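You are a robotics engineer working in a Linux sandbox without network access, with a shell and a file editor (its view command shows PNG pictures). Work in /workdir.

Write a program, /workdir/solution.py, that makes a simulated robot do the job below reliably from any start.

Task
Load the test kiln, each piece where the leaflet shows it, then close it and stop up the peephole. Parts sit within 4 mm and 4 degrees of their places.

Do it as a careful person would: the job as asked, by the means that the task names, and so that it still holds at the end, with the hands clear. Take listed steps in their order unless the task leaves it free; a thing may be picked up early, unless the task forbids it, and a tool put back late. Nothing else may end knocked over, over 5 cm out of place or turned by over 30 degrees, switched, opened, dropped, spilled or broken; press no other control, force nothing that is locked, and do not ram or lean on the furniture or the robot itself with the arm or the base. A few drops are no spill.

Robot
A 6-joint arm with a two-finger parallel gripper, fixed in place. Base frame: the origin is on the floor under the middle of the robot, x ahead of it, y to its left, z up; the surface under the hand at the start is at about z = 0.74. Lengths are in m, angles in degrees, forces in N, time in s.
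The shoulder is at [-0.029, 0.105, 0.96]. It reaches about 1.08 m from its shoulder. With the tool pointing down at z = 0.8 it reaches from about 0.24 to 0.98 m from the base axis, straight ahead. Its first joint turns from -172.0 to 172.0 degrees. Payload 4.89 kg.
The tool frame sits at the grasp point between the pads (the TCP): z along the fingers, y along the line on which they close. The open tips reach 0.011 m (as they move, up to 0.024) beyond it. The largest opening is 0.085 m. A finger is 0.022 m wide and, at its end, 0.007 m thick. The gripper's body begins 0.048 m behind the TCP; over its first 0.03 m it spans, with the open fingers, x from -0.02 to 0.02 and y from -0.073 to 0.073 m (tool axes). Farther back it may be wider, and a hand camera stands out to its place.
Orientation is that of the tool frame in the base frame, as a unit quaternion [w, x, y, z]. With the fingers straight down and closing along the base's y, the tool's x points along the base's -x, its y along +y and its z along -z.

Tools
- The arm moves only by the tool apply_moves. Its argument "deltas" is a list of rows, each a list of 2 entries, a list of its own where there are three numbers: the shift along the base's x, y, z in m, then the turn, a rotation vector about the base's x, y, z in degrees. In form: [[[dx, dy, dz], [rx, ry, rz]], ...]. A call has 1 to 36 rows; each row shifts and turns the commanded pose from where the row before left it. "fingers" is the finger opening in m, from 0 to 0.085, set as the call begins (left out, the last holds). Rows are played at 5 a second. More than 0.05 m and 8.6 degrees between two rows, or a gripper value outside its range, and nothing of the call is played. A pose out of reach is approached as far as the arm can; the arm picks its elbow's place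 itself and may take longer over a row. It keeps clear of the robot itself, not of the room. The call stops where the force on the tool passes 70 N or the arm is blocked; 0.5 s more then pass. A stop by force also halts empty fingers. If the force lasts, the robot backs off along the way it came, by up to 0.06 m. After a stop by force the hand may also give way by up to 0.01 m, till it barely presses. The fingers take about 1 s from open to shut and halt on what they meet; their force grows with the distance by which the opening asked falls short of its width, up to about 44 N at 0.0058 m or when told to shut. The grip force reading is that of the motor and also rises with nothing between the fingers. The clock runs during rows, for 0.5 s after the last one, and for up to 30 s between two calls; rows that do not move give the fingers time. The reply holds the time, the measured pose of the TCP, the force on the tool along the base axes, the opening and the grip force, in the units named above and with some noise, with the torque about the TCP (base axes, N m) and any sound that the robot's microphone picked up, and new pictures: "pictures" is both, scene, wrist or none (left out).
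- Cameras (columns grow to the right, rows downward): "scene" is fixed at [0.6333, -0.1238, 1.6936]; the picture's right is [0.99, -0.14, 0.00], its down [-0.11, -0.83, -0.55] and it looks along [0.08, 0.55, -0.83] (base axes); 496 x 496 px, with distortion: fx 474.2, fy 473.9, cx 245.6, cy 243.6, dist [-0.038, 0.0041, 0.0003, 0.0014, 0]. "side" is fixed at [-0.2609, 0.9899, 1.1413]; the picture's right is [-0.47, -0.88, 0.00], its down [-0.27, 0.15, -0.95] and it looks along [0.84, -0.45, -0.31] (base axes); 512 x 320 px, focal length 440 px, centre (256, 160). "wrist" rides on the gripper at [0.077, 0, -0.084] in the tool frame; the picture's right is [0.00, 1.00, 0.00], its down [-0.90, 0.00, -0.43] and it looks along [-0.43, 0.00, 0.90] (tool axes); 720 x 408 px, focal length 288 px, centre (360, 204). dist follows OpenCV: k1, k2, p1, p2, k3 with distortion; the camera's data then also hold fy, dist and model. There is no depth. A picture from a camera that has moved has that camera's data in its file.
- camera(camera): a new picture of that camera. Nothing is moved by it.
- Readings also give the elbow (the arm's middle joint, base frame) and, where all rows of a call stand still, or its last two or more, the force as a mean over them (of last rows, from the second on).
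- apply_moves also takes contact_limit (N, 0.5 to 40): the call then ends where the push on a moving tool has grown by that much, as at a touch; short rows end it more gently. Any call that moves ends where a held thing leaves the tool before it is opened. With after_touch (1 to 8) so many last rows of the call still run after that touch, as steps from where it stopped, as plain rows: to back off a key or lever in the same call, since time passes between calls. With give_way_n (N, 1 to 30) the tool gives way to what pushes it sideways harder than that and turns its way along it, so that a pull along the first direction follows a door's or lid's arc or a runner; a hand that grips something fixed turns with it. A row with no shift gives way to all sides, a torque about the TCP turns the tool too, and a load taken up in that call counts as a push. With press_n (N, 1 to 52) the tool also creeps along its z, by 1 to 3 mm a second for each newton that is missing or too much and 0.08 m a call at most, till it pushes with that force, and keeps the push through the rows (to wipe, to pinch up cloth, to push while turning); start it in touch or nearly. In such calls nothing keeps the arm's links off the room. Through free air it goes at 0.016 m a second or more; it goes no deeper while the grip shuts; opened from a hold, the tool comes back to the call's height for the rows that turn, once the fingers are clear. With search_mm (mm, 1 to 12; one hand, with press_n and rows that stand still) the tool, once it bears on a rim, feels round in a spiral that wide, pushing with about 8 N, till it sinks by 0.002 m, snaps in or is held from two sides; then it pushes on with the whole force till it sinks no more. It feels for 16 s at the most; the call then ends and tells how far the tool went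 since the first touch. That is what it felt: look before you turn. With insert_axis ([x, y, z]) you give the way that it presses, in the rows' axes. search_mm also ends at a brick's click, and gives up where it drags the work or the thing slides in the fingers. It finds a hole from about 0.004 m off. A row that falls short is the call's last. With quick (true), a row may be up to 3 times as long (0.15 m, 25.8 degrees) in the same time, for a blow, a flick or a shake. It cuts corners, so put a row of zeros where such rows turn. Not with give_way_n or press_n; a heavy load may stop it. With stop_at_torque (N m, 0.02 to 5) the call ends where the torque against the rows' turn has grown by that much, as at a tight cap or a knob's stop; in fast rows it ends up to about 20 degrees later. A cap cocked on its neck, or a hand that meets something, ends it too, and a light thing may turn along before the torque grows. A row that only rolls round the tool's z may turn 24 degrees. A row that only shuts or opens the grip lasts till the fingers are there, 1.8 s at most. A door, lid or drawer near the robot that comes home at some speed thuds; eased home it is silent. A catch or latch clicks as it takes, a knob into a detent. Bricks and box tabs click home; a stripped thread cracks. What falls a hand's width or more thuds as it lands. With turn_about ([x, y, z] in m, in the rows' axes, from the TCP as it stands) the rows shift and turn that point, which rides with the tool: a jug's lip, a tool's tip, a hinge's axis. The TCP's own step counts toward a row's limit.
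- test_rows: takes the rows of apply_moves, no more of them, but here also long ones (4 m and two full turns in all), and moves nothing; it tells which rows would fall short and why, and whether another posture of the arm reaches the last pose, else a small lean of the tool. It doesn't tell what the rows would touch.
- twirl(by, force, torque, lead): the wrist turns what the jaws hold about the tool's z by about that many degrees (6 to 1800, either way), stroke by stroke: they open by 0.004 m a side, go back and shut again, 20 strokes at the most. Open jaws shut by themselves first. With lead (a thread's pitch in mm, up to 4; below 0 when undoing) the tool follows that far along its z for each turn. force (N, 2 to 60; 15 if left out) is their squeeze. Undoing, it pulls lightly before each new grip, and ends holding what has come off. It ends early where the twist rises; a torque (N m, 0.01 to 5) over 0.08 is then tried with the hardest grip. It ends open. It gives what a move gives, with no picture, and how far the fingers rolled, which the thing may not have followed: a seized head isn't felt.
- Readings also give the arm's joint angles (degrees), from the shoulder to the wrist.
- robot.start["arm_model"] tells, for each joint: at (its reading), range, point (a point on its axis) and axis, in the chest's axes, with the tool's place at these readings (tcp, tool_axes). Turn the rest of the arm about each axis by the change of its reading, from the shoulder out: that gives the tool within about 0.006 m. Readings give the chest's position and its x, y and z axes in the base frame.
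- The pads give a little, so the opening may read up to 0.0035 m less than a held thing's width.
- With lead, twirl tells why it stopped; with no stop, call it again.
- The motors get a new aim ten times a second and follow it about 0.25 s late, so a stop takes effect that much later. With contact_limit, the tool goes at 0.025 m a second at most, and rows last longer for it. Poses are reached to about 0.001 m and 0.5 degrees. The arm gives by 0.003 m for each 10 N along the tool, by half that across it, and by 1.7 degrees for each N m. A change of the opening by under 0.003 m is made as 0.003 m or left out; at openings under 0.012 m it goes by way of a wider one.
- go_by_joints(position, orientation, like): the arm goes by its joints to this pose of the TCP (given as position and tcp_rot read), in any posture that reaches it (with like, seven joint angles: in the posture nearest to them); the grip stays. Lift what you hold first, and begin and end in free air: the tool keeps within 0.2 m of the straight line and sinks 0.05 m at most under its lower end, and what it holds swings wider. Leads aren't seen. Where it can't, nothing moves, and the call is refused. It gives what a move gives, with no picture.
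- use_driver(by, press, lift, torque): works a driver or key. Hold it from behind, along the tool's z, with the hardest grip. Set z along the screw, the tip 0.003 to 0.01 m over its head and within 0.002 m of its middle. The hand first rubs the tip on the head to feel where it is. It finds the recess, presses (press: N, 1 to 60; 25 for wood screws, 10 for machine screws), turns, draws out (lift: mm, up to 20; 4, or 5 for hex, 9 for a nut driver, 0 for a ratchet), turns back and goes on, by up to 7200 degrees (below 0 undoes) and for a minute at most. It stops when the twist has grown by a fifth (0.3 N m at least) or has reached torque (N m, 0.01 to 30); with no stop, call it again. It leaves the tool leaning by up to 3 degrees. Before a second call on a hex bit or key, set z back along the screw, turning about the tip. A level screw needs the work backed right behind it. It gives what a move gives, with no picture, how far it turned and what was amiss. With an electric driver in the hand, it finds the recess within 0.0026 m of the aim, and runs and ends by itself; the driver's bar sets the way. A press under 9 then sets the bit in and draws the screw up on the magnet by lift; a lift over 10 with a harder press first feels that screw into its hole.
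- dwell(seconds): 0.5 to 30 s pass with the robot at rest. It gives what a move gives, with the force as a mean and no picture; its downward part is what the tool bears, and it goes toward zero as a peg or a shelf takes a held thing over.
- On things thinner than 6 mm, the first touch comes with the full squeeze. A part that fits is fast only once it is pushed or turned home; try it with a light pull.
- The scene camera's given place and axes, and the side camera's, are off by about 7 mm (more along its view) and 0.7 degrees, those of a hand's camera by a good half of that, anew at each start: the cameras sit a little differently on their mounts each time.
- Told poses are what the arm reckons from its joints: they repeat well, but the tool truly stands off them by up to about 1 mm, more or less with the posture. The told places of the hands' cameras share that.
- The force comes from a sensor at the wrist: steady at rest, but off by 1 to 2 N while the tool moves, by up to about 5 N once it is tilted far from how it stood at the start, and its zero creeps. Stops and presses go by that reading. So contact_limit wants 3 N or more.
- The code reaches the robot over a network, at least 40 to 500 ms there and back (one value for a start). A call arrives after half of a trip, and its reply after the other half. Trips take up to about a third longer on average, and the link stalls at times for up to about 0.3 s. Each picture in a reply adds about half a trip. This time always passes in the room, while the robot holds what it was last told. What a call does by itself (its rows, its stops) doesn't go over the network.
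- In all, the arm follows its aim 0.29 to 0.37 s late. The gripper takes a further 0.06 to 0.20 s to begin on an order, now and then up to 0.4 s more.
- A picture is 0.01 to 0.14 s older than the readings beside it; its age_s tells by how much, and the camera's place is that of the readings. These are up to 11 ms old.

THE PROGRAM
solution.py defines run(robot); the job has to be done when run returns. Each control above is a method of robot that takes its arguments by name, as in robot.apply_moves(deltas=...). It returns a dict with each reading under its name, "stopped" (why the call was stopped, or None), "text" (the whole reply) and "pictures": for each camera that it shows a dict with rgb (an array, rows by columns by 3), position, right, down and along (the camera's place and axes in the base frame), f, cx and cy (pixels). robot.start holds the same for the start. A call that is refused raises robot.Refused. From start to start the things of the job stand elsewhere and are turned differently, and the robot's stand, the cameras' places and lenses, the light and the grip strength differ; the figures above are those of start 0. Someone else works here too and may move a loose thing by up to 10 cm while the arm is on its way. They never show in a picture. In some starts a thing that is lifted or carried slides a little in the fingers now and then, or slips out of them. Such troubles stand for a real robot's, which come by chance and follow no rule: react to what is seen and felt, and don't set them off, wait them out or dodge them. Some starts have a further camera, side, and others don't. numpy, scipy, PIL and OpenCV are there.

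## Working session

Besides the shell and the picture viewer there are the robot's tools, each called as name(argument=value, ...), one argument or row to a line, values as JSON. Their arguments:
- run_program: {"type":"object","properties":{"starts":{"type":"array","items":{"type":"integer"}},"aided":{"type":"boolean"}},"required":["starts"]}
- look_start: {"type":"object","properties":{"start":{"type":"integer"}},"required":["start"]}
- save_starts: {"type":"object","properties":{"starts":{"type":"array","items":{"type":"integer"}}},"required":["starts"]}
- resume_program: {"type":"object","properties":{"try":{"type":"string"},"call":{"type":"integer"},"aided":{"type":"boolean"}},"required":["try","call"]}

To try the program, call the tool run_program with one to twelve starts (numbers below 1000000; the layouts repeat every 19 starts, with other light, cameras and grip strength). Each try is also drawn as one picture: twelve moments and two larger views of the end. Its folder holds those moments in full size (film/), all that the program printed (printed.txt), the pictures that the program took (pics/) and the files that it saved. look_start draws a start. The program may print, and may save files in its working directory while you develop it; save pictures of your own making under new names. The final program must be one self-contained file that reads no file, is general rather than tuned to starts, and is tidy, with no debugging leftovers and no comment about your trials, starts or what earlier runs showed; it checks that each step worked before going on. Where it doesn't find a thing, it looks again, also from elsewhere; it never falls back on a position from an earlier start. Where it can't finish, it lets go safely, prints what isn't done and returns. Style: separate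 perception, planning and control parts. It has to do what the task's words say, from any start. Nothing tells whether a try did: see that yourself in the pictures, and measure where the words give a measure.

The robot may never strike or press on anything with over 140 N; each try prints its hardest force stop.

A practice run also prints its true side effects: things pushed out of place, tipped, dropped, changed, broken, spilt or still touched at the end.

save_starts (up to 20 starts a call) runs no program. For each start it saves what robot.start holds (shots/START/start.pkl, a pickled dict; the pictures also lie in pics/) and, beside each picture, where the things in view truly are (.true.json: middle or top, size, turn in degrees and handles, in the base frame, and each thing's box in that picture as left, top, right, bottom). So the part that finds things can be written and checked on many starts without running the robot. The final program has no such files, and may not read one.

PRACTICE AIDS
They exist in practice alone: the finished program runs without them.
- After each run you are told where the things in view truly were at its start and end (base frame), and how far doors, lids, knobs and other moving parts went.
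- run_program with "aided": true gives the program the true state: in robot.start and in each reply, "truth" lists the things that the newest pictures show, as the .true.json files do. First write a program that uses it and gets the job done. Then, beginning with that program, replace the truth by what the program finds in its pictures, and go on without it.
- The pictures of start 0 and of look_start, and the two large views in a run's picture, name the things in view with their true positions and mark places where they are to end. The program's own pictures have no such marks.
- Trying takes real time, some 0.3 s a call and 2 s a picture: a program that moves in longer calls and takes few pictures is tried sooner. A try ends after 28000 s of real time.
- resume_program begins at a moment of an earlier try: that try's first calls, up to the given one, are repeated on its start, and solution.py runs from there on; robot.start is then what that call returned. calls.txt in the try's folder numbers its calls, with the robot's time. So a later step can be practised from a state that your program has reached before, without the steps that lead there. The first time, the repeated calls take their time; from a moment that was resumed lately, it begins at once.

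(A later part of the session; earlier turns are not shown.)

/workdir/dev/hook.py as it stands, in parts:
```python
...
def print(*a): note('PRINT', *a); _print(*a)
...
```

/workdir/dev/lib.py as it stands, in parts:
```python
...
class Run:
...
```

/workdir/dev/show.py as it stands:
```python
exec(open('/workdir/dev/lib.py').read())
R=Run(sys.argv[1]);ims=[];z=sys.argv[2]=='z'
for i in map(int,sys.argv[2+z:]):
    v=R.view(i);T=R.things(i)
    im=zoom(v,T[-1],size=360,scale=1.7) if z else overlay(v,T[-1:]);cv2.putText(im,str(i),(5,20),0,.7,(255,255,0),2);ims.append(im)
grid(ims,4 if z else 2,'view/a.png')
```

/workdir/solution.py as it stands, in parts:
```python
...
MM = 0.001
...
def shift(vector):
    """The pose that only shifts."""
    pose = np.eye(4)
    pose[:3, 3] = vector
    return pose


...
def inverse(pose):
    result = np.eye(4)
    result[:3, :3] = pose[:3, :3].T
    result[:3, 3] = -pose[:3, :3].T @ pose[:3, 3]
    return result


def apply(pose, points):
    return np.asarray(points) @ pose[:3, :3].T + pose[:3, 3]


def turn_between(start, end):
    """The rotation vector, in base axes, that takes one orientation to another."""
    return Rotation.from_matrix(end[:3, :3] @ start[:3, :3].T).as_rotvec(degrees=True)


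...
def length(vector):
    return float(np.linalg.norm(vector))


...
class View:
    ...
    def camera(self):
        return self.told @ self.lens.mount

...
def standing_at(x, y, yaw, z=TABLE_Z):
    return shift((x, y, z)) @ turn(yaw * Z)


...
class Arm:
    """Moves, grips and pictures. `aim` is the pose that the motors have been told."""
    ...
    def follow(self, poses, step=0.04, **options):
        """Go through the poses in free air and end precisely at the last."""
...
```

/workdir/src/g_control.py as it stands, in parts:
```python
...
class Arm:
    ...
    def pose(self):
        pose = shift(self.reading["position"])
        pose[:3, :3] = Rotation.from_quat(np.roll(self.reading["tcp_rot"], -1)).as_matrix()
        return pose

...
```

View /workdir/view/a.png

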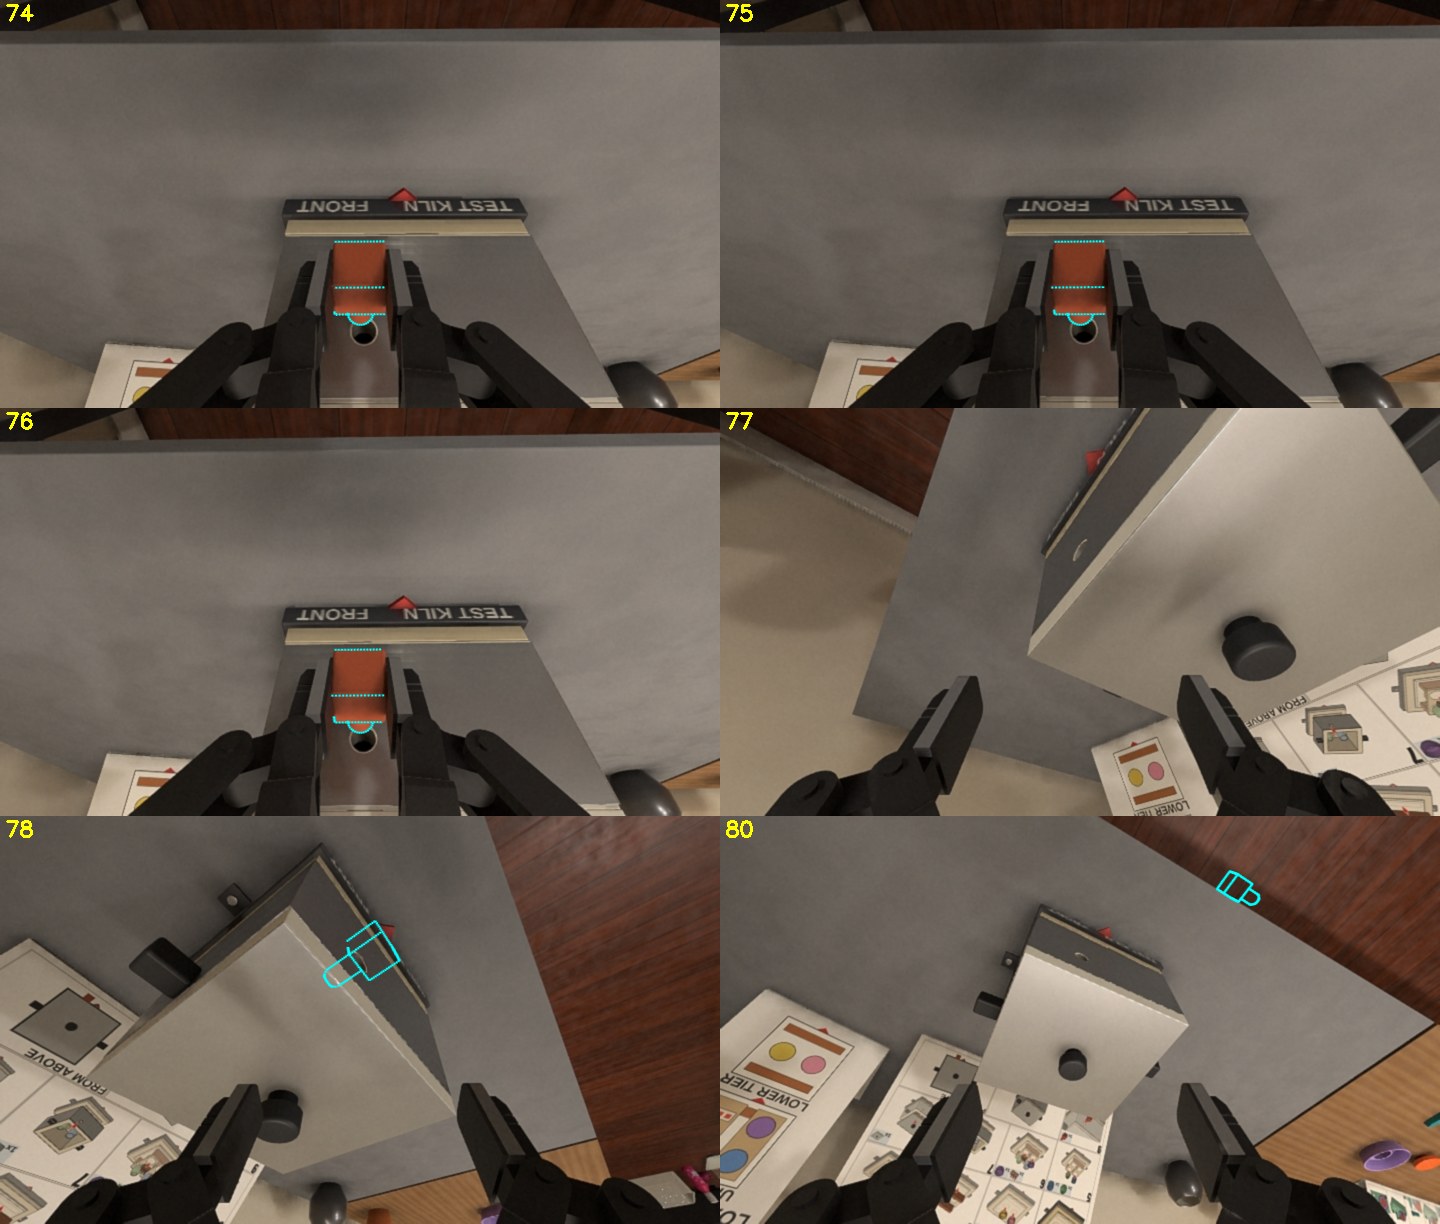

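```bash
cd /workdir && grep -B6 -A12 -E "PRINT|!!" runs/010_start7/notes.txt | cut -c1-170 | head -90; for s in 0 1 2 3 4 6 7 8; do echo -n "$s: "; grep -h "slid" runs/010_start$s/notes.txt | tr '\n' ';'; echo; done; python dev/show.py 010_start0 55 56 57 58
```

```text
22 p10 survey [0.4668 0.5243 0.7396] -45.0 11 13 2
22 p10 move pink dish 0.5 0.0 [ 17.  27. 121. 147.  90.   1.] 
24 p11 sight pink dish 0.88 [0.0002 0.    ]
27 p11 grip 36.4 0.0 [0.3, -0.2, 0.1] [ 0.1 -0.1 -0.3]
29 p11 PRINT pink dish: the fingers did not shut on it
33 p13 sight pink dish 0.73 [0.0713 0.    ]
33 p13 move pink dish 0.5 0.0 [ 18.  33. 109. 142.  90. -13.] 
35 p14 sight pink dish 0.88 [0.0002 0.    ]
38 p14 grip 42.5 21.4 [0.4, -0.2, 1.0] [0.4 0.2 0.4]
39 p15 in hand pink dish [0.74 0.74] [ 1.2  0.6 -0.8] [0.  1.4 0. ]
42 p16 in hand pink dish [0.3  0.73] [-0.5 -0.1 -5.3] [-0.1 -0.4  0. ]
42 p16 slid 5.3 0.4
44 p16 touch 0.5 [0.2, 0.0, 1.1] 42.1
48 p17 sight pink dish 0.78 [0.0004 0.    ]
48 p17 placed pink dish 0.4 0.0
48 p17 move yellow dish 1.2 0.0 [ 36.  25. 124. 149.  90.  17.] 
50 p18 sight yellow dish 0.9 [0.0003 0.    ]
--
93 p29 sight prop 0.87 [0.0017 0.0877]
93 p29 placed prop 1.7 0.1
93 p29 move shelf 1.0 0.0 [ 57.  40.  95. 136.  90.  24.] 
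95 p30 sight shelf 0.92 [0.0005 0.0299]
98 p30 grip 51.8 35.6 [0.7, 0.7, 0.6] [ 0.3 -0.3  0.5]
99 p31 in hand shelf [0.88 0.89] [0.2 1.  0.1] [-0.1 -0.2  0.1]
100 p31 !! stopped in row 6: the held thing left the tool; the commanded pose is now the measured one None
100 p31 PRINT shelf: a move was stopped in row 6: the held thing left the tool; the commanded pose is now the measured one
104 p33 sight shelf 0.84 [0.0013 0.0208]
104 p33 move shelf 1.0 0.0 [ 57.  40.  95. 135.  90.  24.] 
106 p34 sight shelf 0.9 [0.0003 0.0309]
109 p34 grip 51.8 35.3 [0.0, -0.3, 0.8] [-0.1  0.2  0.5]
110 p35 in hand shelf [0.9 0.9] [0.2 0.7 0.3] [-0.3 -0.3 -0. ]
113 p36 in hand shelf [0.87 0.87] [-0.1  0.  -0.4] [-0.   0.2  0.1]
115 p36 touch 0.8 [0.9, 0.0, 1.2] 51.8
119 p37 sight shelf 0.87 [0.0015 0.0332]
119 p37 placed shelf 1.5 0.0
119 p37 move shelf 3.5 0.0 [ 68.  44.  87. 131.  90. -82.] 
121 p38 sight shelf 0.88 [0.0004 0.0691]
124 p38 grip 51.8 35.2 [0.4, 0.2, 0.4] [0.3 0.1 0.3]
--
227 p66 slid 6.1 9.7
229 p66 touch 8.7 [0.9, -0.3, -1.0] 31.7
234 p67 sight lid 0.4 [0.01  5.097]
238 p69 sight lid 0.57 [0.0113 4.8721]
238 p69 move lid 0.7 0.0 [ 41.  28.  86. 114.  90.   1.] 
240 p70 sight lid 0.45 [0.0011 0.3461]
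240 p70 PRINT lid: it is not where it was
244 p72 sight lid 0.61 [0.0008 0.0198]
244 p72 move lid 0.7 0.0 [ 41.  28.  86. 114.  90.   1.] 
246 p73 sight lid 0.43 [0.001  0.3744]
246 p73 PRINT lid: it is not where it was
250 p75 sight lid 0.61 [0.0004 0.0016]
250 p75 move lid 0.7 0.0 [ 41.  28.  86. 114.  90.   1.] 
252 p76 sight lid 0.58 [0.0019 0.3269]
255 p76 grip 31.7 34.9 [0.7, -0.1, 3.0] [-0.4  0.1  0.8]
256 p77 in hand lid [0.43 0.43] [0.5 0.4 0.2] [-0.  -0.6 -0.7]
259 p78 in hand lid [0.42 0.44] [ 0.2 -0.1  0. ] [-0.6 -0.4  0.2]
261 p78 touch 3.2 [0.6, 0.0, -2.0] 31.7
265 p79 sight lid 0.86 [0.0009 0.5132]
265 p79 placed lid 0.9 0.5
265 p79 move bung 3.3 0.2 [  5.  52.  75. 137.  90.  -2.] 
267 p80 sight bung 0.82 [0.0004 0.2435]
270 p80 grip 24.1 26.2 [0.8, 0.2, 1.0] [-0.6 -0.1  0.6]
0: 61 p21 slid 1.9 0.2;76 p25 slid 1.3 0.7;
1: 88 p28 slid 1.9 0.2;235 p70 slid 1.3 0.9;
2: 31 p13 slid 1.2 0.7;61 p21 slid 2.2 0.2;76 p25 slid 1.9 0.4;121 p37 slid 1.2 0.6;136 p41 slid 1.4 0.2;151 p45 slid 1.7 1.2;
3: 61 p21 slid 1.8 0.1;76 p25 slid 1.9 0.2;91 p29 slid 1.4 0.9;136 p41 slid 1.2 0.3;182 p53 slid 1.3 0.5;227 p65 slid 4.5 1.4;
4: 46 p17 slid 1.5 1.2;61 p21 slid 1.6 0.4;76 p25 slid 1.9 0.5;106 p33 slid 1.9 0.7;151 p45 slid 1.5 1.0;166 p49 slid 2.1 0.6;
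6: 61 p21 slid 1.5 0.1;77 p25 slid 1.3 0.3;122 p37 slid 1.6 0.6;137 p41 slid 1.3 0.2;182 p53 slid 1.7 0.6;212 p61 slid 2.7 1.5;
7: 42 p16 slid 5.3 0.4;72 p24 slid 2.0 0.2;128 p40 slid 1.6 0.3;173 p52 slid 2.3 0.7;203 p60 slid 3.4 0.7;219 p64 slid 3.2 2.5;223 p65 slid 3.6 5.7;227 p66 slid 6.1 9.7;274 p82 slid 2.6 1.3;278 p83 slid 3.5 1.5;
8: 76 p25 slid 1.9 0.3;136 p41 slid 1.2 0.3;196 p57 slid 2.7 0.9;226 p65 slid 1.4 1.5;
```

View /workdir/view/a.png

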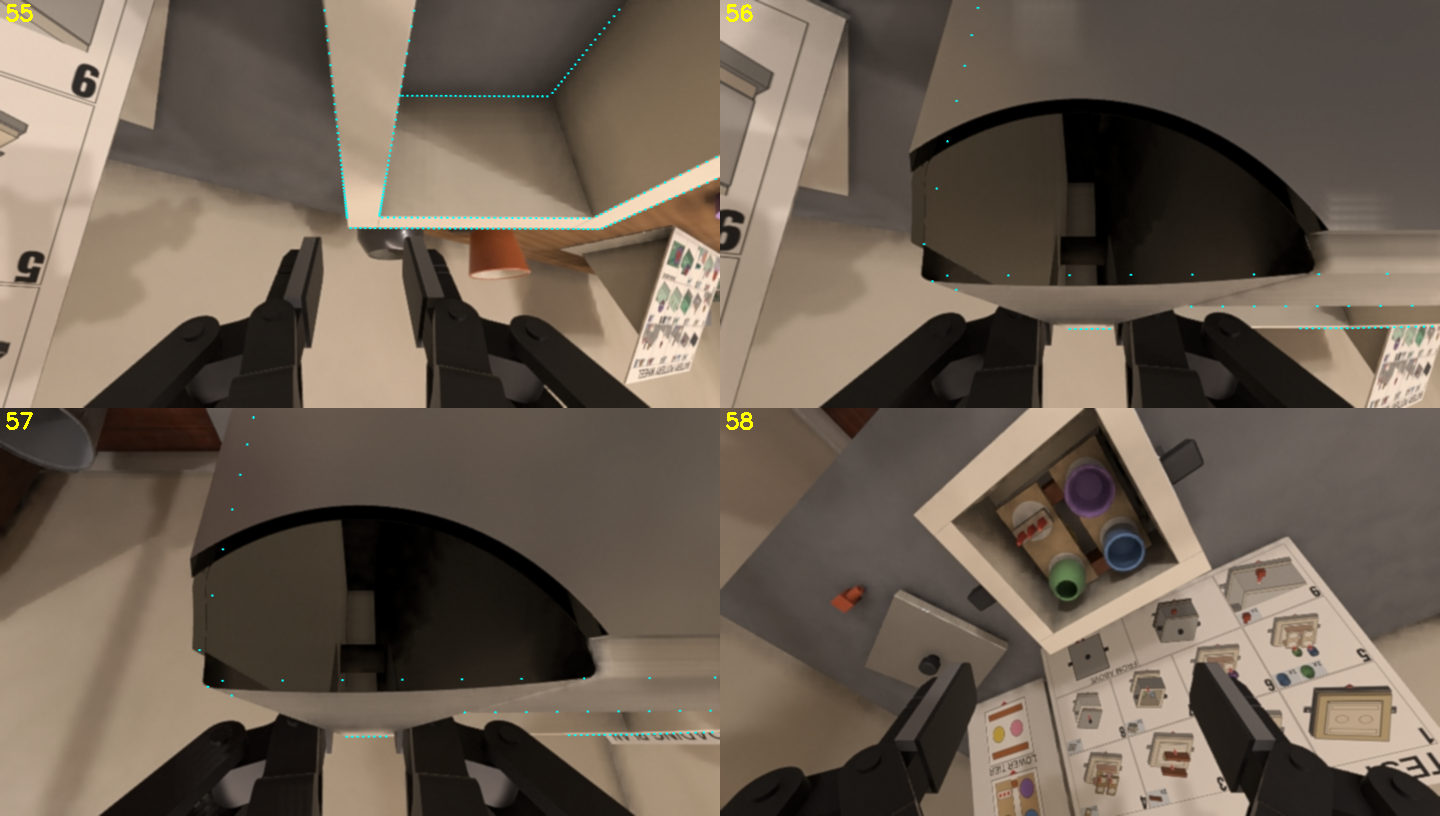

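```bash
cd /workdir && sed -n '/move wall/,/sight lid 0.4 /p' runs/010_start7/notes.txt | cut -c1-170; python dev/show.py 010_start7 62 63 64 65 66 67
```

```text
194 p57 move wall section 2.0 0.0 [ 67.  60.  43. 103.  90. -78.] 
196 p58 sight wall section 0.77 [0.0004 0.0252]
199 p58 grip 22.0 35.4 [0.5, -1.5, 0.9] [ 0.4 -0.   0.4]
200 p59 in hand wall section [0.59 0.59] [-0.7 -0.6  0.5] [ 0.3 -0.4 -0. ]
203 p60 in hand wall section [0.39 0.7 ] [1.1 1.5 1.6] [-0.6  0.2 -0.1]
203 p60 slid 3.4 0.7
205 p60 touch -0.8 [0.1, -1.4, -1.7] 22.0
210 p61 sight wall section 0.75 [0.0007 0.1683]
210 p61 placed wall section 0.7 0.2
210 p61 move lid 0.6 0.0 [ 17.  48.  75. 122.  90.   2.] 
212 p62 sight lid 0.9 [0.0001 0.0345]
215 p62 grip 31.7 35.2 [-0.3, -0.2, 1.8] [0.4 0.1 0.4]
216 p63 in hand lid [0.8 0.8] [0.9 0.8 0.2] [-0.2 -0.3 -0. ]
219 p64 in hand lid [0.74 0.47] [-0.3 -0.2  3.2] [-1.   0.1  2.2]
219 p64 slid 3.2 2.5
221 p64 touch 4.2 [0.9, 0.0, -2.8] 31.7
223 p65 in hand lid [0.21 0.41] [ 0.7 -0.1  1.2] [-0.3  5.6 -0.4]
223 p65 slid 3.6 5.7
225 p65 touch 7.2 [2.0, 0.6, -1.1] 31.7
227 p66 in hand lid [0.22 0.41] [1.3 0.2 0.2] [ 0.1  9.7 -0.2]
227 p66 slid 6.1 9.7
229 p66 touch 8.7 [0.9, -0.3, -1.0] 31.7
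234 p67 sight lid 0.4 [0.01  5.097]
```

View /workdir/view/a.png

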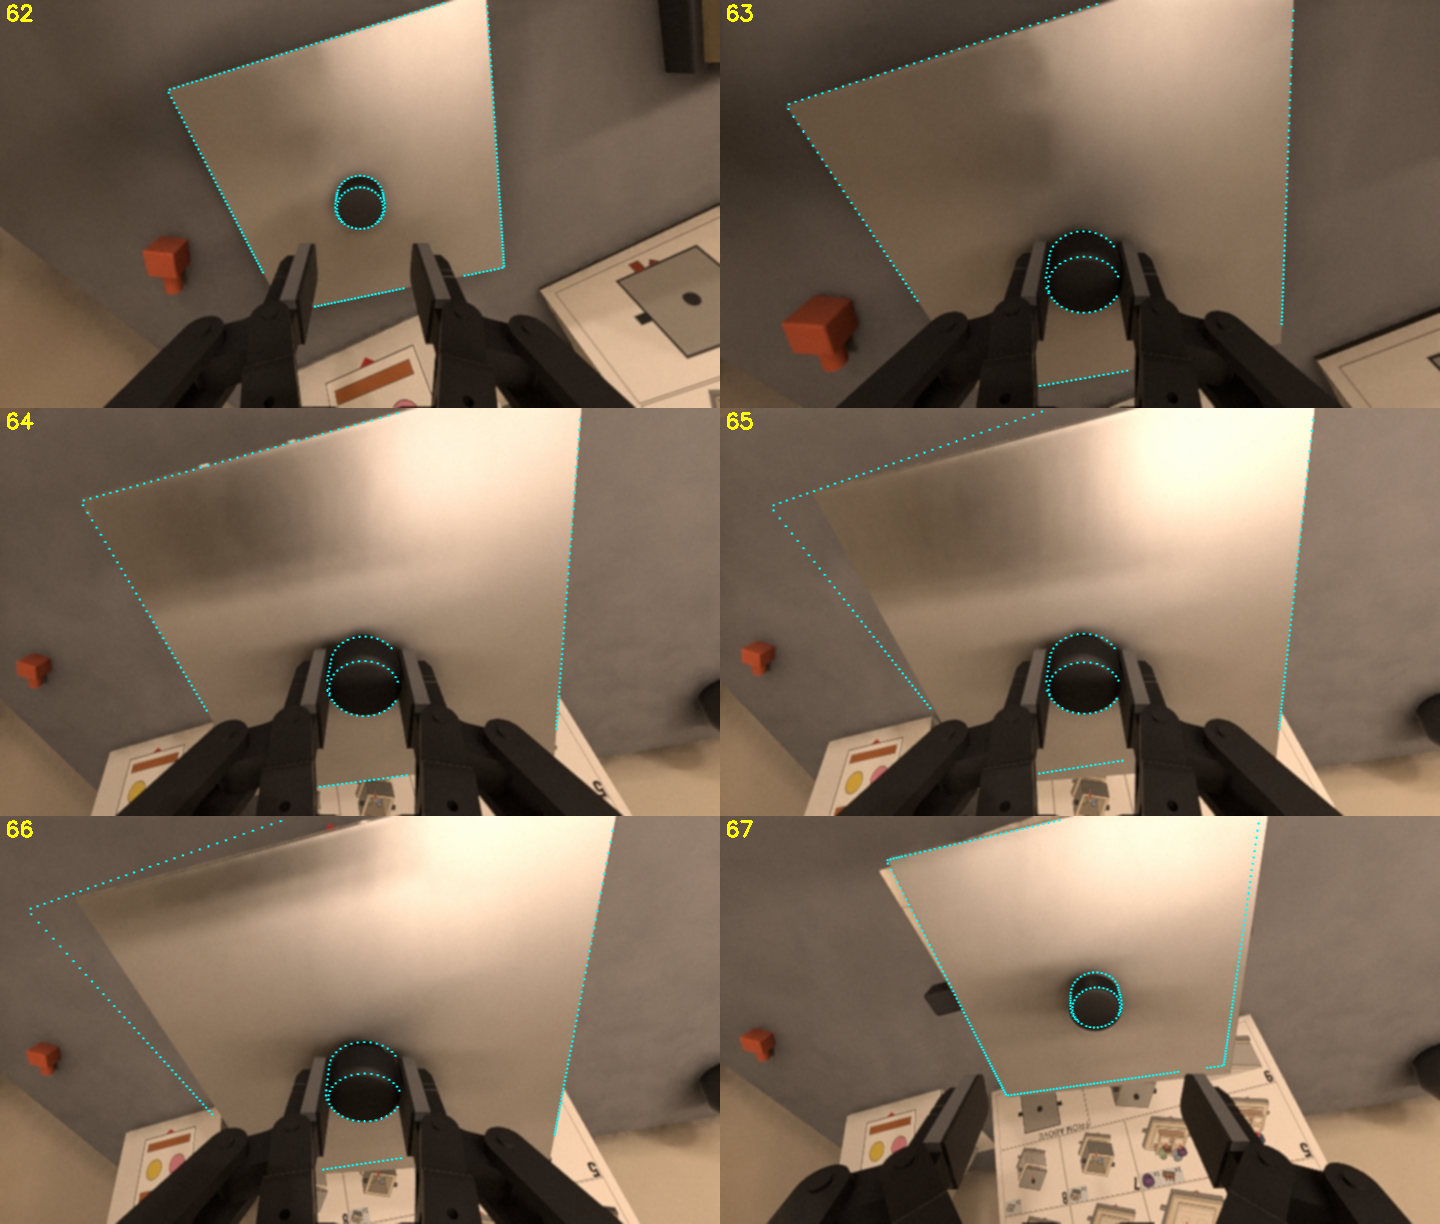

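```bash
cd /workdir
ls runs/010_start3; sed -n '225,232p;262,272p' runs/010_start3/calls.txt | cut -c1-220; cat dev/r1.py; python - <<'E'
exec(open('/workdir/dev/lib.py').read())
R=Run('010_start3')
for c in R.calls:
    if c[0] in (229,260,264,268): print(c[0],c[3]['text'][:700],'\n')
print(R.scene[0].pose.round(4))
E
```

```text
calls.txt
film
film.png
log.pkl
notes.txt
pics
printed.txt
solution.py
225 509.9 s apply_moves
226 514.7 s apply_moves
227 514.9 s camera
228 516.3 s apply_moves
229 518.2 s apply_moves
230 519.6 s apply_moves
231 519.7 s camera
232 521.1 s apply_moves
262 571.0 s camera
263 572.4 s apply_moves
264 574.5 s apply_moves
265 575.9 s apply_moves
266 576.0 s camera
267 577.4 s apply_moves
268 579.6 s apply_moves
269 581.0 s apply_moves
270 582.8 s apply_moves
271 583.8 s apply_moves
272 587.0 s apply_moves
def run(robot):
    arm=Arm(robot);kin=Kinematics(robot.start);k=standing_at(0.5722,0.5592,-44.98,.7391);b=apply(k,(.036,-.107,.109))
    def show(r):
        for t in r['truth']:
            if 'bung' in t['name'] or 'wall' in t['name']: print(t['name'],(apply(inverse(k),t['centre'])/MM).round(1),t['yaw'],t['tilt'])
    arm.follow([shift(-.03*k[:3,1]+.06*Z)@arm.pose])
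    for h,d,l in ((45-60,.2,15),(45+60,.2,15),(45,.2,0)):
        p=viewpoint(b,h,l,d);arm.follow(kin.flight(arm.pose,p,.97,0));arm.look();show(arm.reading)
    robot.dwell(seconds=20);r=robot.camera(camera='wrist');show(r)
229 t: 518.2
position: [0.5363, 0.4705, 0.8614]
tcp_rot: [0.073, -0.387, 0.918, 0.034]
wrist_force: [-1.5, -1.4, -0.9]
wrist_torque: [-0.02, -0.01, 0.01]
gripper_width: 0.024
finger_force: 27.2
joint angles: [32.2, 29.7, 0.0, 98.8, 137.4, 87.4, -13.4]
elbow: [0.2349, 0.1181, 1.329]
joints allow a turn about the tool's z of: [180.0, -160.0]
chest position: [-0.0, 0.0, 0.96]
chest axes: [[1.0, 0.0, 0.0], [0.0, 1.0, 0.0], [0.0, 0.0, 1.0]]
stopped in row 6: the force on the tool changed by as much as was asked; the commanded pose now lies on the row's line, as far along as the tool got 

260 t: 569.3
position: [0.5354, 0.4704, 0.8643]
tcp_rot: [0.159, -0.379, 0.909, 0.068]
wrist_force: [-1.1, -0.5, 0.3]
wrist_torque: [-0.02, -0.02, 0.03]
gripper_width: 0.024
finger_force: 27.1
joint angles: [31.3, 27.9, 0.0, 107.0, 154.2, 85.1, -13.1]
elbow: [0.226, 0.1088, 1.336]
joints allow a turn about the tool's z of: [180.0, -160.0]
chest position: [-0.0, 0.0, 0.96]
chest axes: [[1.0, 0.0, 0.0], [0.0, 1.0, 0.0], [0.0, 0.0, 1.0]]
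stopped in row 8: the force on the tool changed by as much as was asked; the commanded pose now lies on the row's line, as far along as the tool got 

264 t: 574.5
position: [0.5353, 0.4707, 0.8647]
tcp_rot: [0.162, -0.376, 0.91, 0.064]
wrist_force: [-0.2, 0.1, 0.0]
wrist_torque: [-0.06, 0.06, 0.04]
gripper_width: 0.024
finger_force: 27.1
joint angles: [31.6, 27.9, 0.0, 107.1, 154.7, 85.7, -12.5]
elbow: [0.226, 0.11, 1.3361]
joints allow a turn about the tool's z of: [180.0, -160.0]
chest position: [-0.0, 0.0, 0.96]
chest axes: [[1.0, 0.0, 0.0], [0.0, 1.0, 0.0], [0.0, 0.0, 1.0]]
stopped in row 8: the force on the tool changed by as much as was asked; the commanded pose now lies on the row's line, as far along as the tool got 

268 t: 579.6
position: [0.5357, 0.4714, 0.8653]
tcp_rot: [0.16, -0.376, 0.91, 0.068]
wrist_force: [-0.6, 0.5, -0.1]
wrist_torque: [-0.01, 0.03, 0.05]
gripper_width: 0.024
finger_force: 27.6
joint angles: [31.5, 27.9, 0.0, 106.9, 154.2, 85.3, -12.6]
elbow: [0.2262, 0.1099, 1.335]
joints allow a turn about the tool's z of: [180.0, -160.0]
chest position: [-0.0, 0.0, 0.96]
chest axes: [[1.0, 0.0, 0.0001], [0.0, 1.0, 0.0001], [-0.0001, -0.0001, 1.0]]
stopped in row 8: the force on the tool changed by as much as was asked; the commanded pose now lies on the row's line, as far along as the tool got 

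[[ 0.7072  0.707   0.      0.6086]
 [-0.707   0.7072  0.      0.5945]
 [ 0.     -0.      1.      0.7392]
 [ 0.      0.      0.      1.    ]]
```

```bash
cd /workdir && cat > dev/r2.py <<'E'
def run(robot):
    arm=Arm(robot);k=standing_at(0.6086,0.5945,-44.99,.7392)
    def show(tag):
        r=arm.reading
        print(tag,r['t'],(apply(inverse(k),arm.pose[:3,3])/MM).round(1),(np.array(r['wrist_force'])@k[:3,:3]).round(1),r['stopped'],[l for l in r['text'].split('\n')[11:] if not l.startswith(('chest','stopped','truth'))][:3])
    def tr():
        r=robot.camera(camera='wrist')
        for t in r['truth']:
            if 'bung' in t['name'] or 'wall' in t['name'] or 'lid' in t['name']: print(t['name'],(apply(inverse(k),t['centre'])/MM).round(1),t['yaw'],t['tilt'])
    show('start');tr()
    arm.reading=robot.apply_moves(deltas=[Arm.STILL]*2,press_n=6,search_mm=3,insert_axis=k[:3,1].tolist())
    show('searched');tr()
    arm.reading=robot.apply_moves(deltas=[Arm.STILL]*5,fingers=0.032);show('opened');tr()
E
cat src/*.py dev/r2.py > solution.py
```

```text
(no output)
```

resume_program(
  try="010_start3",
  call=268,
  aided=true,
)

```text
start 3: the program ran to its end; ended at 605 s after 5 calls; force stops 0; side effects: none; picture: runs/011_start3/film.png
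truly, at the start (base frame, m): kiln prop middle [0.247, 0.756, 0.759], turned 121.0 degrees; kiln shelf middle [0.365, 0.702, 0.744], turned -53.0 degrees; kiln prop middle [0.278, 0.861, 0.759], turned 125.0 degrees; kiln shelf middle [0.431, 0.617, 0.744], turned -17.0 degrees; pink unfired dish middle [0.521, 0.42, 0.751], turned 78.0 degrees; yellow unfired dish middle [0.591, 0.346, 0.751], turned -9.0 degrees; blue unfired cup middle [0.684, 0.305, 0.759], turned 160.0 degrees; green unfired vase middle [0.779, 0.499, 0.761], turned 84.0 degrees; purple unfired bowl middle [0.654, 0.413, 0.754], turned 135.0 degrees; witness cone pack middle [0.861, 0.142, 0.758], turned -23.0 degrees; kiln wall section middle [0.435, 0.973, 0.795], turned 90.0 degrees; kiln lid middle [0.901, 0.368, 0.766], turned -45.0 degrees; peephole bung middle [0.813, 0.267, 0.752], turned -142.0 degrees
truly, at the end (base frame, m): kiln prop middle [0.572, 0.557, 0.802], turned -45.0 degrees; kiln shelf middle [0.633, 0.57, 0.825], turned -45.0 degrees; kiln prop middle [0.644, 0.63, 0.802], turned -45.0 degrees; kiln shelf middle [0.584, 0.619, 0.825], turned -45.0 degrees; pink unfired dish middle [0.586, 0.617, 0.794], turned 120.0 degrees; yellow unfired dish middle [0.63, 0.573, 0.794], turned -58.0 degrees; blue unfired cup middle [0.608, 0.643, 0.849], turned 117.0 degrees; green unfired vase middle [0.656, 0.593, 0.851], turned 105.0 degrees; purple unfired bowl middle [0.561, 0.596, 0.844], turned 160.0 degrees; witness cone pack middle [0.61, 0.546, 0.848], turned -45.0 degrees; kiln wall section middle [0.608, 0.594, 0.83], turned -44.0 degrees; kiln lid middle [0.608, 0.593, 0.904], turned -45.0 degrees; peephole bung middle [0.566, 0.5, 0.848], turned 136.0 degrees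; test kiln leaflet middle [0.838, 0.813, 0.873], turned -50.0 degrees
start 579.6 [  35.4 -138.8  125.9] [-0.8 -0.1 -0.1] stopped in row 8: the force on the tool changed by as much as was asked; the commanded pose now lies on the row's line, as far along as the tool got []
kiln wall section [-0.8 -0.1 90.8] -45.0 0
kiln lid [-1.000e-01 -8.000e-01  1.648e+02] -45.0 0
peephole bung [  35.3 -118.2  109.8] 135.0 180
searched 601.4 [  36.9 -116.1  128.5] [-1.9 -7.   0.6] None ['the tool went since the first touch: [0.0011, -0.0003, 0.0025]']
kiln wall section [ 0.6 -0.1 91.8] -44.0 0
kiln lid [  0.6  -1.5 165.8] -45.0 0
peephole bung [ 36.7 -95.5 111.8] 136.0 178
opened 604.7 [  36.7 -116.4  128.3] [ 0.4  0.1 -0.2] None []
kiln wall section [-0.1 -0.8 90.8] -44.0 0
kiln lid [  0.6  -1.5 164.8] -45.0 0
peephole bung [ 36.7 -97.  108.8] 136.0 177
```

```bash
cd /workdir && cat > dev/r2.py <<'E'
def run(robot):
    arm=Arm(robot);k=standing_at(0.6086,0.5945,-44.99,.7392);ax=k[:3,1];home=arm.pose
    def show(tag):
        r=arm.reading;rr=robot.camera(camera='wrist');T={t['name']:t for t in rr['truth']};b=T['peephole bung'];w=T['kiln wall section']
        print(tag,r['t'],(apply(inverse(k),arm.pose[:3,3])/MM).round(1),round(length(turn_between(arm.pose,home)),1),(np.array(r['wrist_force'])@k[:3,:3]).round(1),(r['stopped'] or '')[:40],'B',(apply(inverse(k),b['centre'])/MM).round(0),b['yaw'],b['tilt'],'W',(apply(inverse(k),w['centre'])/MM).round(0))
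    show('start')
    for dx,dz in ((0,0),(1.5,-.8),(-1.5,-.8),(0,-2.5),(0,-.8)):
        p=shift(k[:3,:3]@np.array([dx,0,dz])*MM)@home
        arm.follow([p]);arm.follow([shift(.017*ax)@p],.01)
        try: arm.reading=robot.apply_moves(deltas=[[(ax*.002).tolist(),[0,0,0]]]*15,give_way_n=1.5,contact_limit=12)
        except robot.Refused as e: print(e);arm.reading=robot.apply_moves(deltas=[[(ax*.002).tolist(),[0,0,0]]]*14,give_way_n=1.5)
        show((dx,dz));arm.aim=arm.pose
        arm.follow([shift(-.035*ax)@arm.pose],.01)
E
cat src/*.py dev/r2.py > solution.py
```

```text
(no output)
```

resume_program(
  try="010_start3",
  call=267,
  aided=true,
)

```text
start 3: the program ran to its end; ended at 616 s after 27 calls; force stops 0; side effects: kiln bung is still touched; picture: runs/012_start3/film.png
truly, at the start (base frame, m): kiln prop middle [0.247, 0.756, 0.759], turned 121.0 degrees; kiln shelf middle [0.365, 0.702, 0.744], turned -53.0 degrees; kiln prop middle [0.278, 0.861, 0.759], turned 125.0 degrees; kiln shelf middle [0.431, 0.617, 0.744], turned -17.0 degrees; pink unfired dish middle [0.521, 0.42, 0.751], turned 78.0 degrees; yellow unfired dish middle [0.591, 0.346, 0.751], turned -9.0 degrees; blue unfired cup middle [0.684, 0.305, 0.759], turned 160.0 degrees; green unfired vase middle [0.779, 0.499, 0.761], turned 84.0 degrees; purple unfired bowl middle [0.654, 0.413, 0.754], turned 135.0 degrees; witness cone pack middle [0.861, 0.142, 0.758], turned -23.0 degrees; kiln wall section middle [0.435, 0.973, 0.795], turned 90.0 degrees; kiln lid middle [0.901, 0.368, 0.766], turned -45.0 degrees; peephole bung middle [0.813, 0.267, 0.752], turned -142.0 degrees
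truly, at the end (base frame, m): kiln prop middle [0.572, 0.557, 0.802], turned -45.0 degrees; kiln shelf middle [0.633, 0.57, 0.825], turned -45.0 degrees; kiln prop middle [0.644, 0.63, 0.802], turned -45.0 degrees; kiln shelf middle [0.584, 0.619, 0.825], turned -45.0 degrees; pink unfired dish middle [0.586, 0.617, 0.794], turned 120.0 degrees; yellow unfired dish middle [0.63, 0.573, 0.794], turned -58.0 degrees; blue unfired cup middle [0.608, 0.643, 0.849], turned 117.0 degrees; green unfired vase middle [0.656, 0.593, 0.851], turned 105.0 degrees; purple unfired bowl middle [0.561, 0.596, 0.844], turned 160.0 degrees; witness cone pack middle [0.61, 0.546, 0.848], turned -45.0 degrees; kiln wall section middle [0.608, 0.595, 0.83], turned -45.0 degrees; kiln lid middle [0.608, 0.594, 0.904], turned -45.0 degrees; peephole bung middle [0.526, 0.461, 0.848], turned 135.0 degrees
start 577.4 [  36.3 -162.9  125.4] 0.0 [-0.4  0.1 -0.4]  B [  37. -142.  109.] 135.0 180 W [-1. -0. 91.]
(0, 0) 584.0 [  35.3 -116.8  125.8] 0.3 [-0.8 -2.5  0.5]  B [ 35. -96. 110.] 135.0 180 W [-1. -0. 91.]
(1.5, -0.8) 591.7 [  37.4 -140.4  124.4] 0.6 [-0.1 -1.8 -0.4] stopped in row 7: the force on the tool  B [  37. -120.  108.] 135.0 179 W [-1. -0. 91.]
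(-1.5, -0.8) 600.2 [  34.8 -116.7  125.8] 0.3 [ 0.8 -1.8 -0.1]  B [ 35. -96. 110.] 135.0 180 W [-1. -0. 91.]
(0, -2.5) 606.8 [  36.2 -140.3  123. ] 0.8 [ 0.2 -2.2  0.8] stopped in row 6: the force on the tool  B [  36. -120.  106.] 135.0 179 W [-1. -0. 91.]
(0, -0.8) 613.6 [  35.3 -138.4  125.7] 0.3 [-2.4  1.3  1.6] stopped in row 7: the force on the tool  B [  35. -117.  110.] 135.0 180 W [-1. -0. 91.]
```

```bash
cd /workdir && cat > dev/r2.py <<'E'
def run(robot):
    arm=Arm(robot);k=standing_at(0.6086,0.5945,-44.99,.7392);ax=k[:3,1];home=arm.pose
    def show(tag):
        r=arm.reading
        print(tag,r['t'],(apply(inverse(k),arm.pose[:3,3])/MM).round(1),round(length(turn_between(arm.pose,home)),1),(np.array(r['wrist_force'])@k[:3,:3]).round(1),(r['stopped'] or '')[11:17])
    row=lambda d:[(ax*d*MM).tolist(),[0,0,0]]
    for mode in ('give','press'):
      for x,z in ((36.3,125.4),(36.5,125),(33.5,125),(35,124),(35,127.5)):
        p=home.copy();p[:3,3]=apply(k,np.array([x,-163,z])*MM)
        arm.follow([p]);arm.follow([shift(.02*ax)@p],.01);show((mode,x,z))
        for it in range(3):
            if mode=='give': arm.reading=robot.apply_moves(deltas=[row(.5)]*16,give_way_n=1,contact_limit=10)
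            else: arm.reading=robot.apply_moves(deltas=[row(0)]*12,give_way_n=1,press_n=6,insert_axis=ax.tolist())
            show(' ');arm.aim=arm.pose
            if apply(inverse(k),arm.pose[:3,3])[1]>-.136: break
            arm.follow([shift(-.002*ax)@arm.pose],.01)
        arm.follow([shift(-.035*ax)@arm.pose],.01)
E
cat src/*.py dev/r2.py > solution.py
```

```text
(no output)
```

resume_program(
  try="010_start3",
  call=267,
)

```text
start 3: the program ran to its end; ended at 685 s after 51 calls; force stops 0; side effects: kiln bung is still touched; picture: runs/013_start3/film.png
truly, at the start (base frame, m): kiln prop middle [0.247, 0.756, 0.759], turned 121.0 degrees; kiln shelf middle [0.365, 0.702, 0.744], turned -53.0 degrees; kiln prop middle [0.278, 0.861, 0.759], turned 125.0 degrees; kiln shelf middle [0.431, 0.617, 0.744], turned -17.0 degrees; pink unfired dish middle [0.521, 0.42, 0.751], turned 78.0 degrees; yellow unfired dish middle [0.591, 0.346, 0.751], turned -9.0 degrees; blue unfired cup middle [0.684, 0.305, 0.759], turned 160.0 degrees; green unfired vase middle [0.779, 0.499, 0.761], turned 84.0 degrees; purple unfired bowl middle [0.654, 0.413, 0.754], turned 135.0 degrees; witness cone pack middle [0.861, 0.142, 0.758], turned -23.0 degrees; kiln wall section middle [0.435, 0.973, 0.795], turned 90.0 degrees; kiln lid middle [0.901, 0.368, 0.766], turned -45.0 degrees; peephole bung middle [0.813, 0.267, 0.752], turned -142.0 degrees
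truly, at the end (base frame, m): witness cone pack middle [0.61, 0.546, 0.848], turned -45.0 degrees; kiln wall section middle [0.608, 0.595, 0.83], turned -45.0 degrees; kiln lid middle [0.608, 0.594, 0.904], turned -45.0 degrees; peephole bung middle [0.532, 0.469, 0.85], turned 135.0 degrees
('give', 36.3, 125.4) 580.0 [  36.1 -142.3  125.9] 0.0 [-0.1 -0.7  0.1] 
  584.0 [  35.6 -136.1  125.9] 1.0 [-0.1 -0.8  0.5] 
  589.0 [  35.  -129.4  125.6] 1.0 [-0.2 -0.1  0.5] 
('give', 36.5, 125) 593.7 [  36.3 -142.8  125.1] 0.3 [-0.3 -0.4 -0.1] 
  597.7 [  35.3 -139.   125.6] 0.3 [-0.2 -0.9 -0.3] 
  602.7 [  34.4 -132.   126.1] 0.6 [-0.5 -0.2 -0.6] 
('give', 33.5, 125) 607.4 [  34.1 -143.2  125.1] 0.2 [-0.  -0.8 -0.7] 
  611.4 [  34.4 -134.9  126.3] 0.9 [-0.  -0.4 -0.2] 
('give', 35, 124) 616.1 [  35.  -143.7  123.8] 0.4 [ 0.1 -1.  -0.4] 
  620.1 [  34.3 -136.3  126.2] 0.4 [-0.1  0.  -0.2] 
  625.2 [  34.6 -129.   125.9] 0.6 [-0.  -0.6 -0.3] 
('give', 35, 127.5) 630.0 [  35.5 -142.5  128. ] 0.3 [0.  0.  0.1] 
  634.0 [  34.6 -135.8  125.7] 0.3 [-0.2  0.2  0.5] 
('press', 36.3, 125.4) 638.5 [  36.4 -143.3  125.9] 0.3 [ 0.2 -0.5 -0.2] 
  641.7 [  35.7 -139.   125.8] 0.2 [-1.7 -3.8  0.1] 
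  645.9 [  35.3 -135.   125.9] 0.6 [-1.4 -1.4  0.5] 
('press', 36.5, 125) 651.7 [  35.8 -143.8  125.1] 0.2 [-0.1 -0.3 -0.4] 
  654.9 [  35.  -137.5  125.8] 0.2 [0.3 0.1 0. ] 
  659.0 [  35.4 -128.1  125.4] 0.7 [-0.8  0.  -0.5] 
('press', 33.5, 125) 663.8 [  33.2 -142.8  124.9] 0.2 [-0.1 -0.4 -0.6] 
  667.0 [  34.1 -130.1  125.7] 0.2 [-0.  -0.1  0.1] 
('press', 35, 124) 671.6 [  34.8 -143.1  124.6] 0.4 [-0.1 -0.7 -0.1] 
  674.8 [  34.9 -135.5  125.8] 0.2 [-0.5 -0.6 -0.1] 
('press', 35, 127.5) 679.5 [  34.6 -143.3  126.9] 0.2 [-0.2 -0.5 -0.1] 
  682.7 [  34.6 -127.7  127. ] 0.5 [-0.3 -0.4 -0.2]
```

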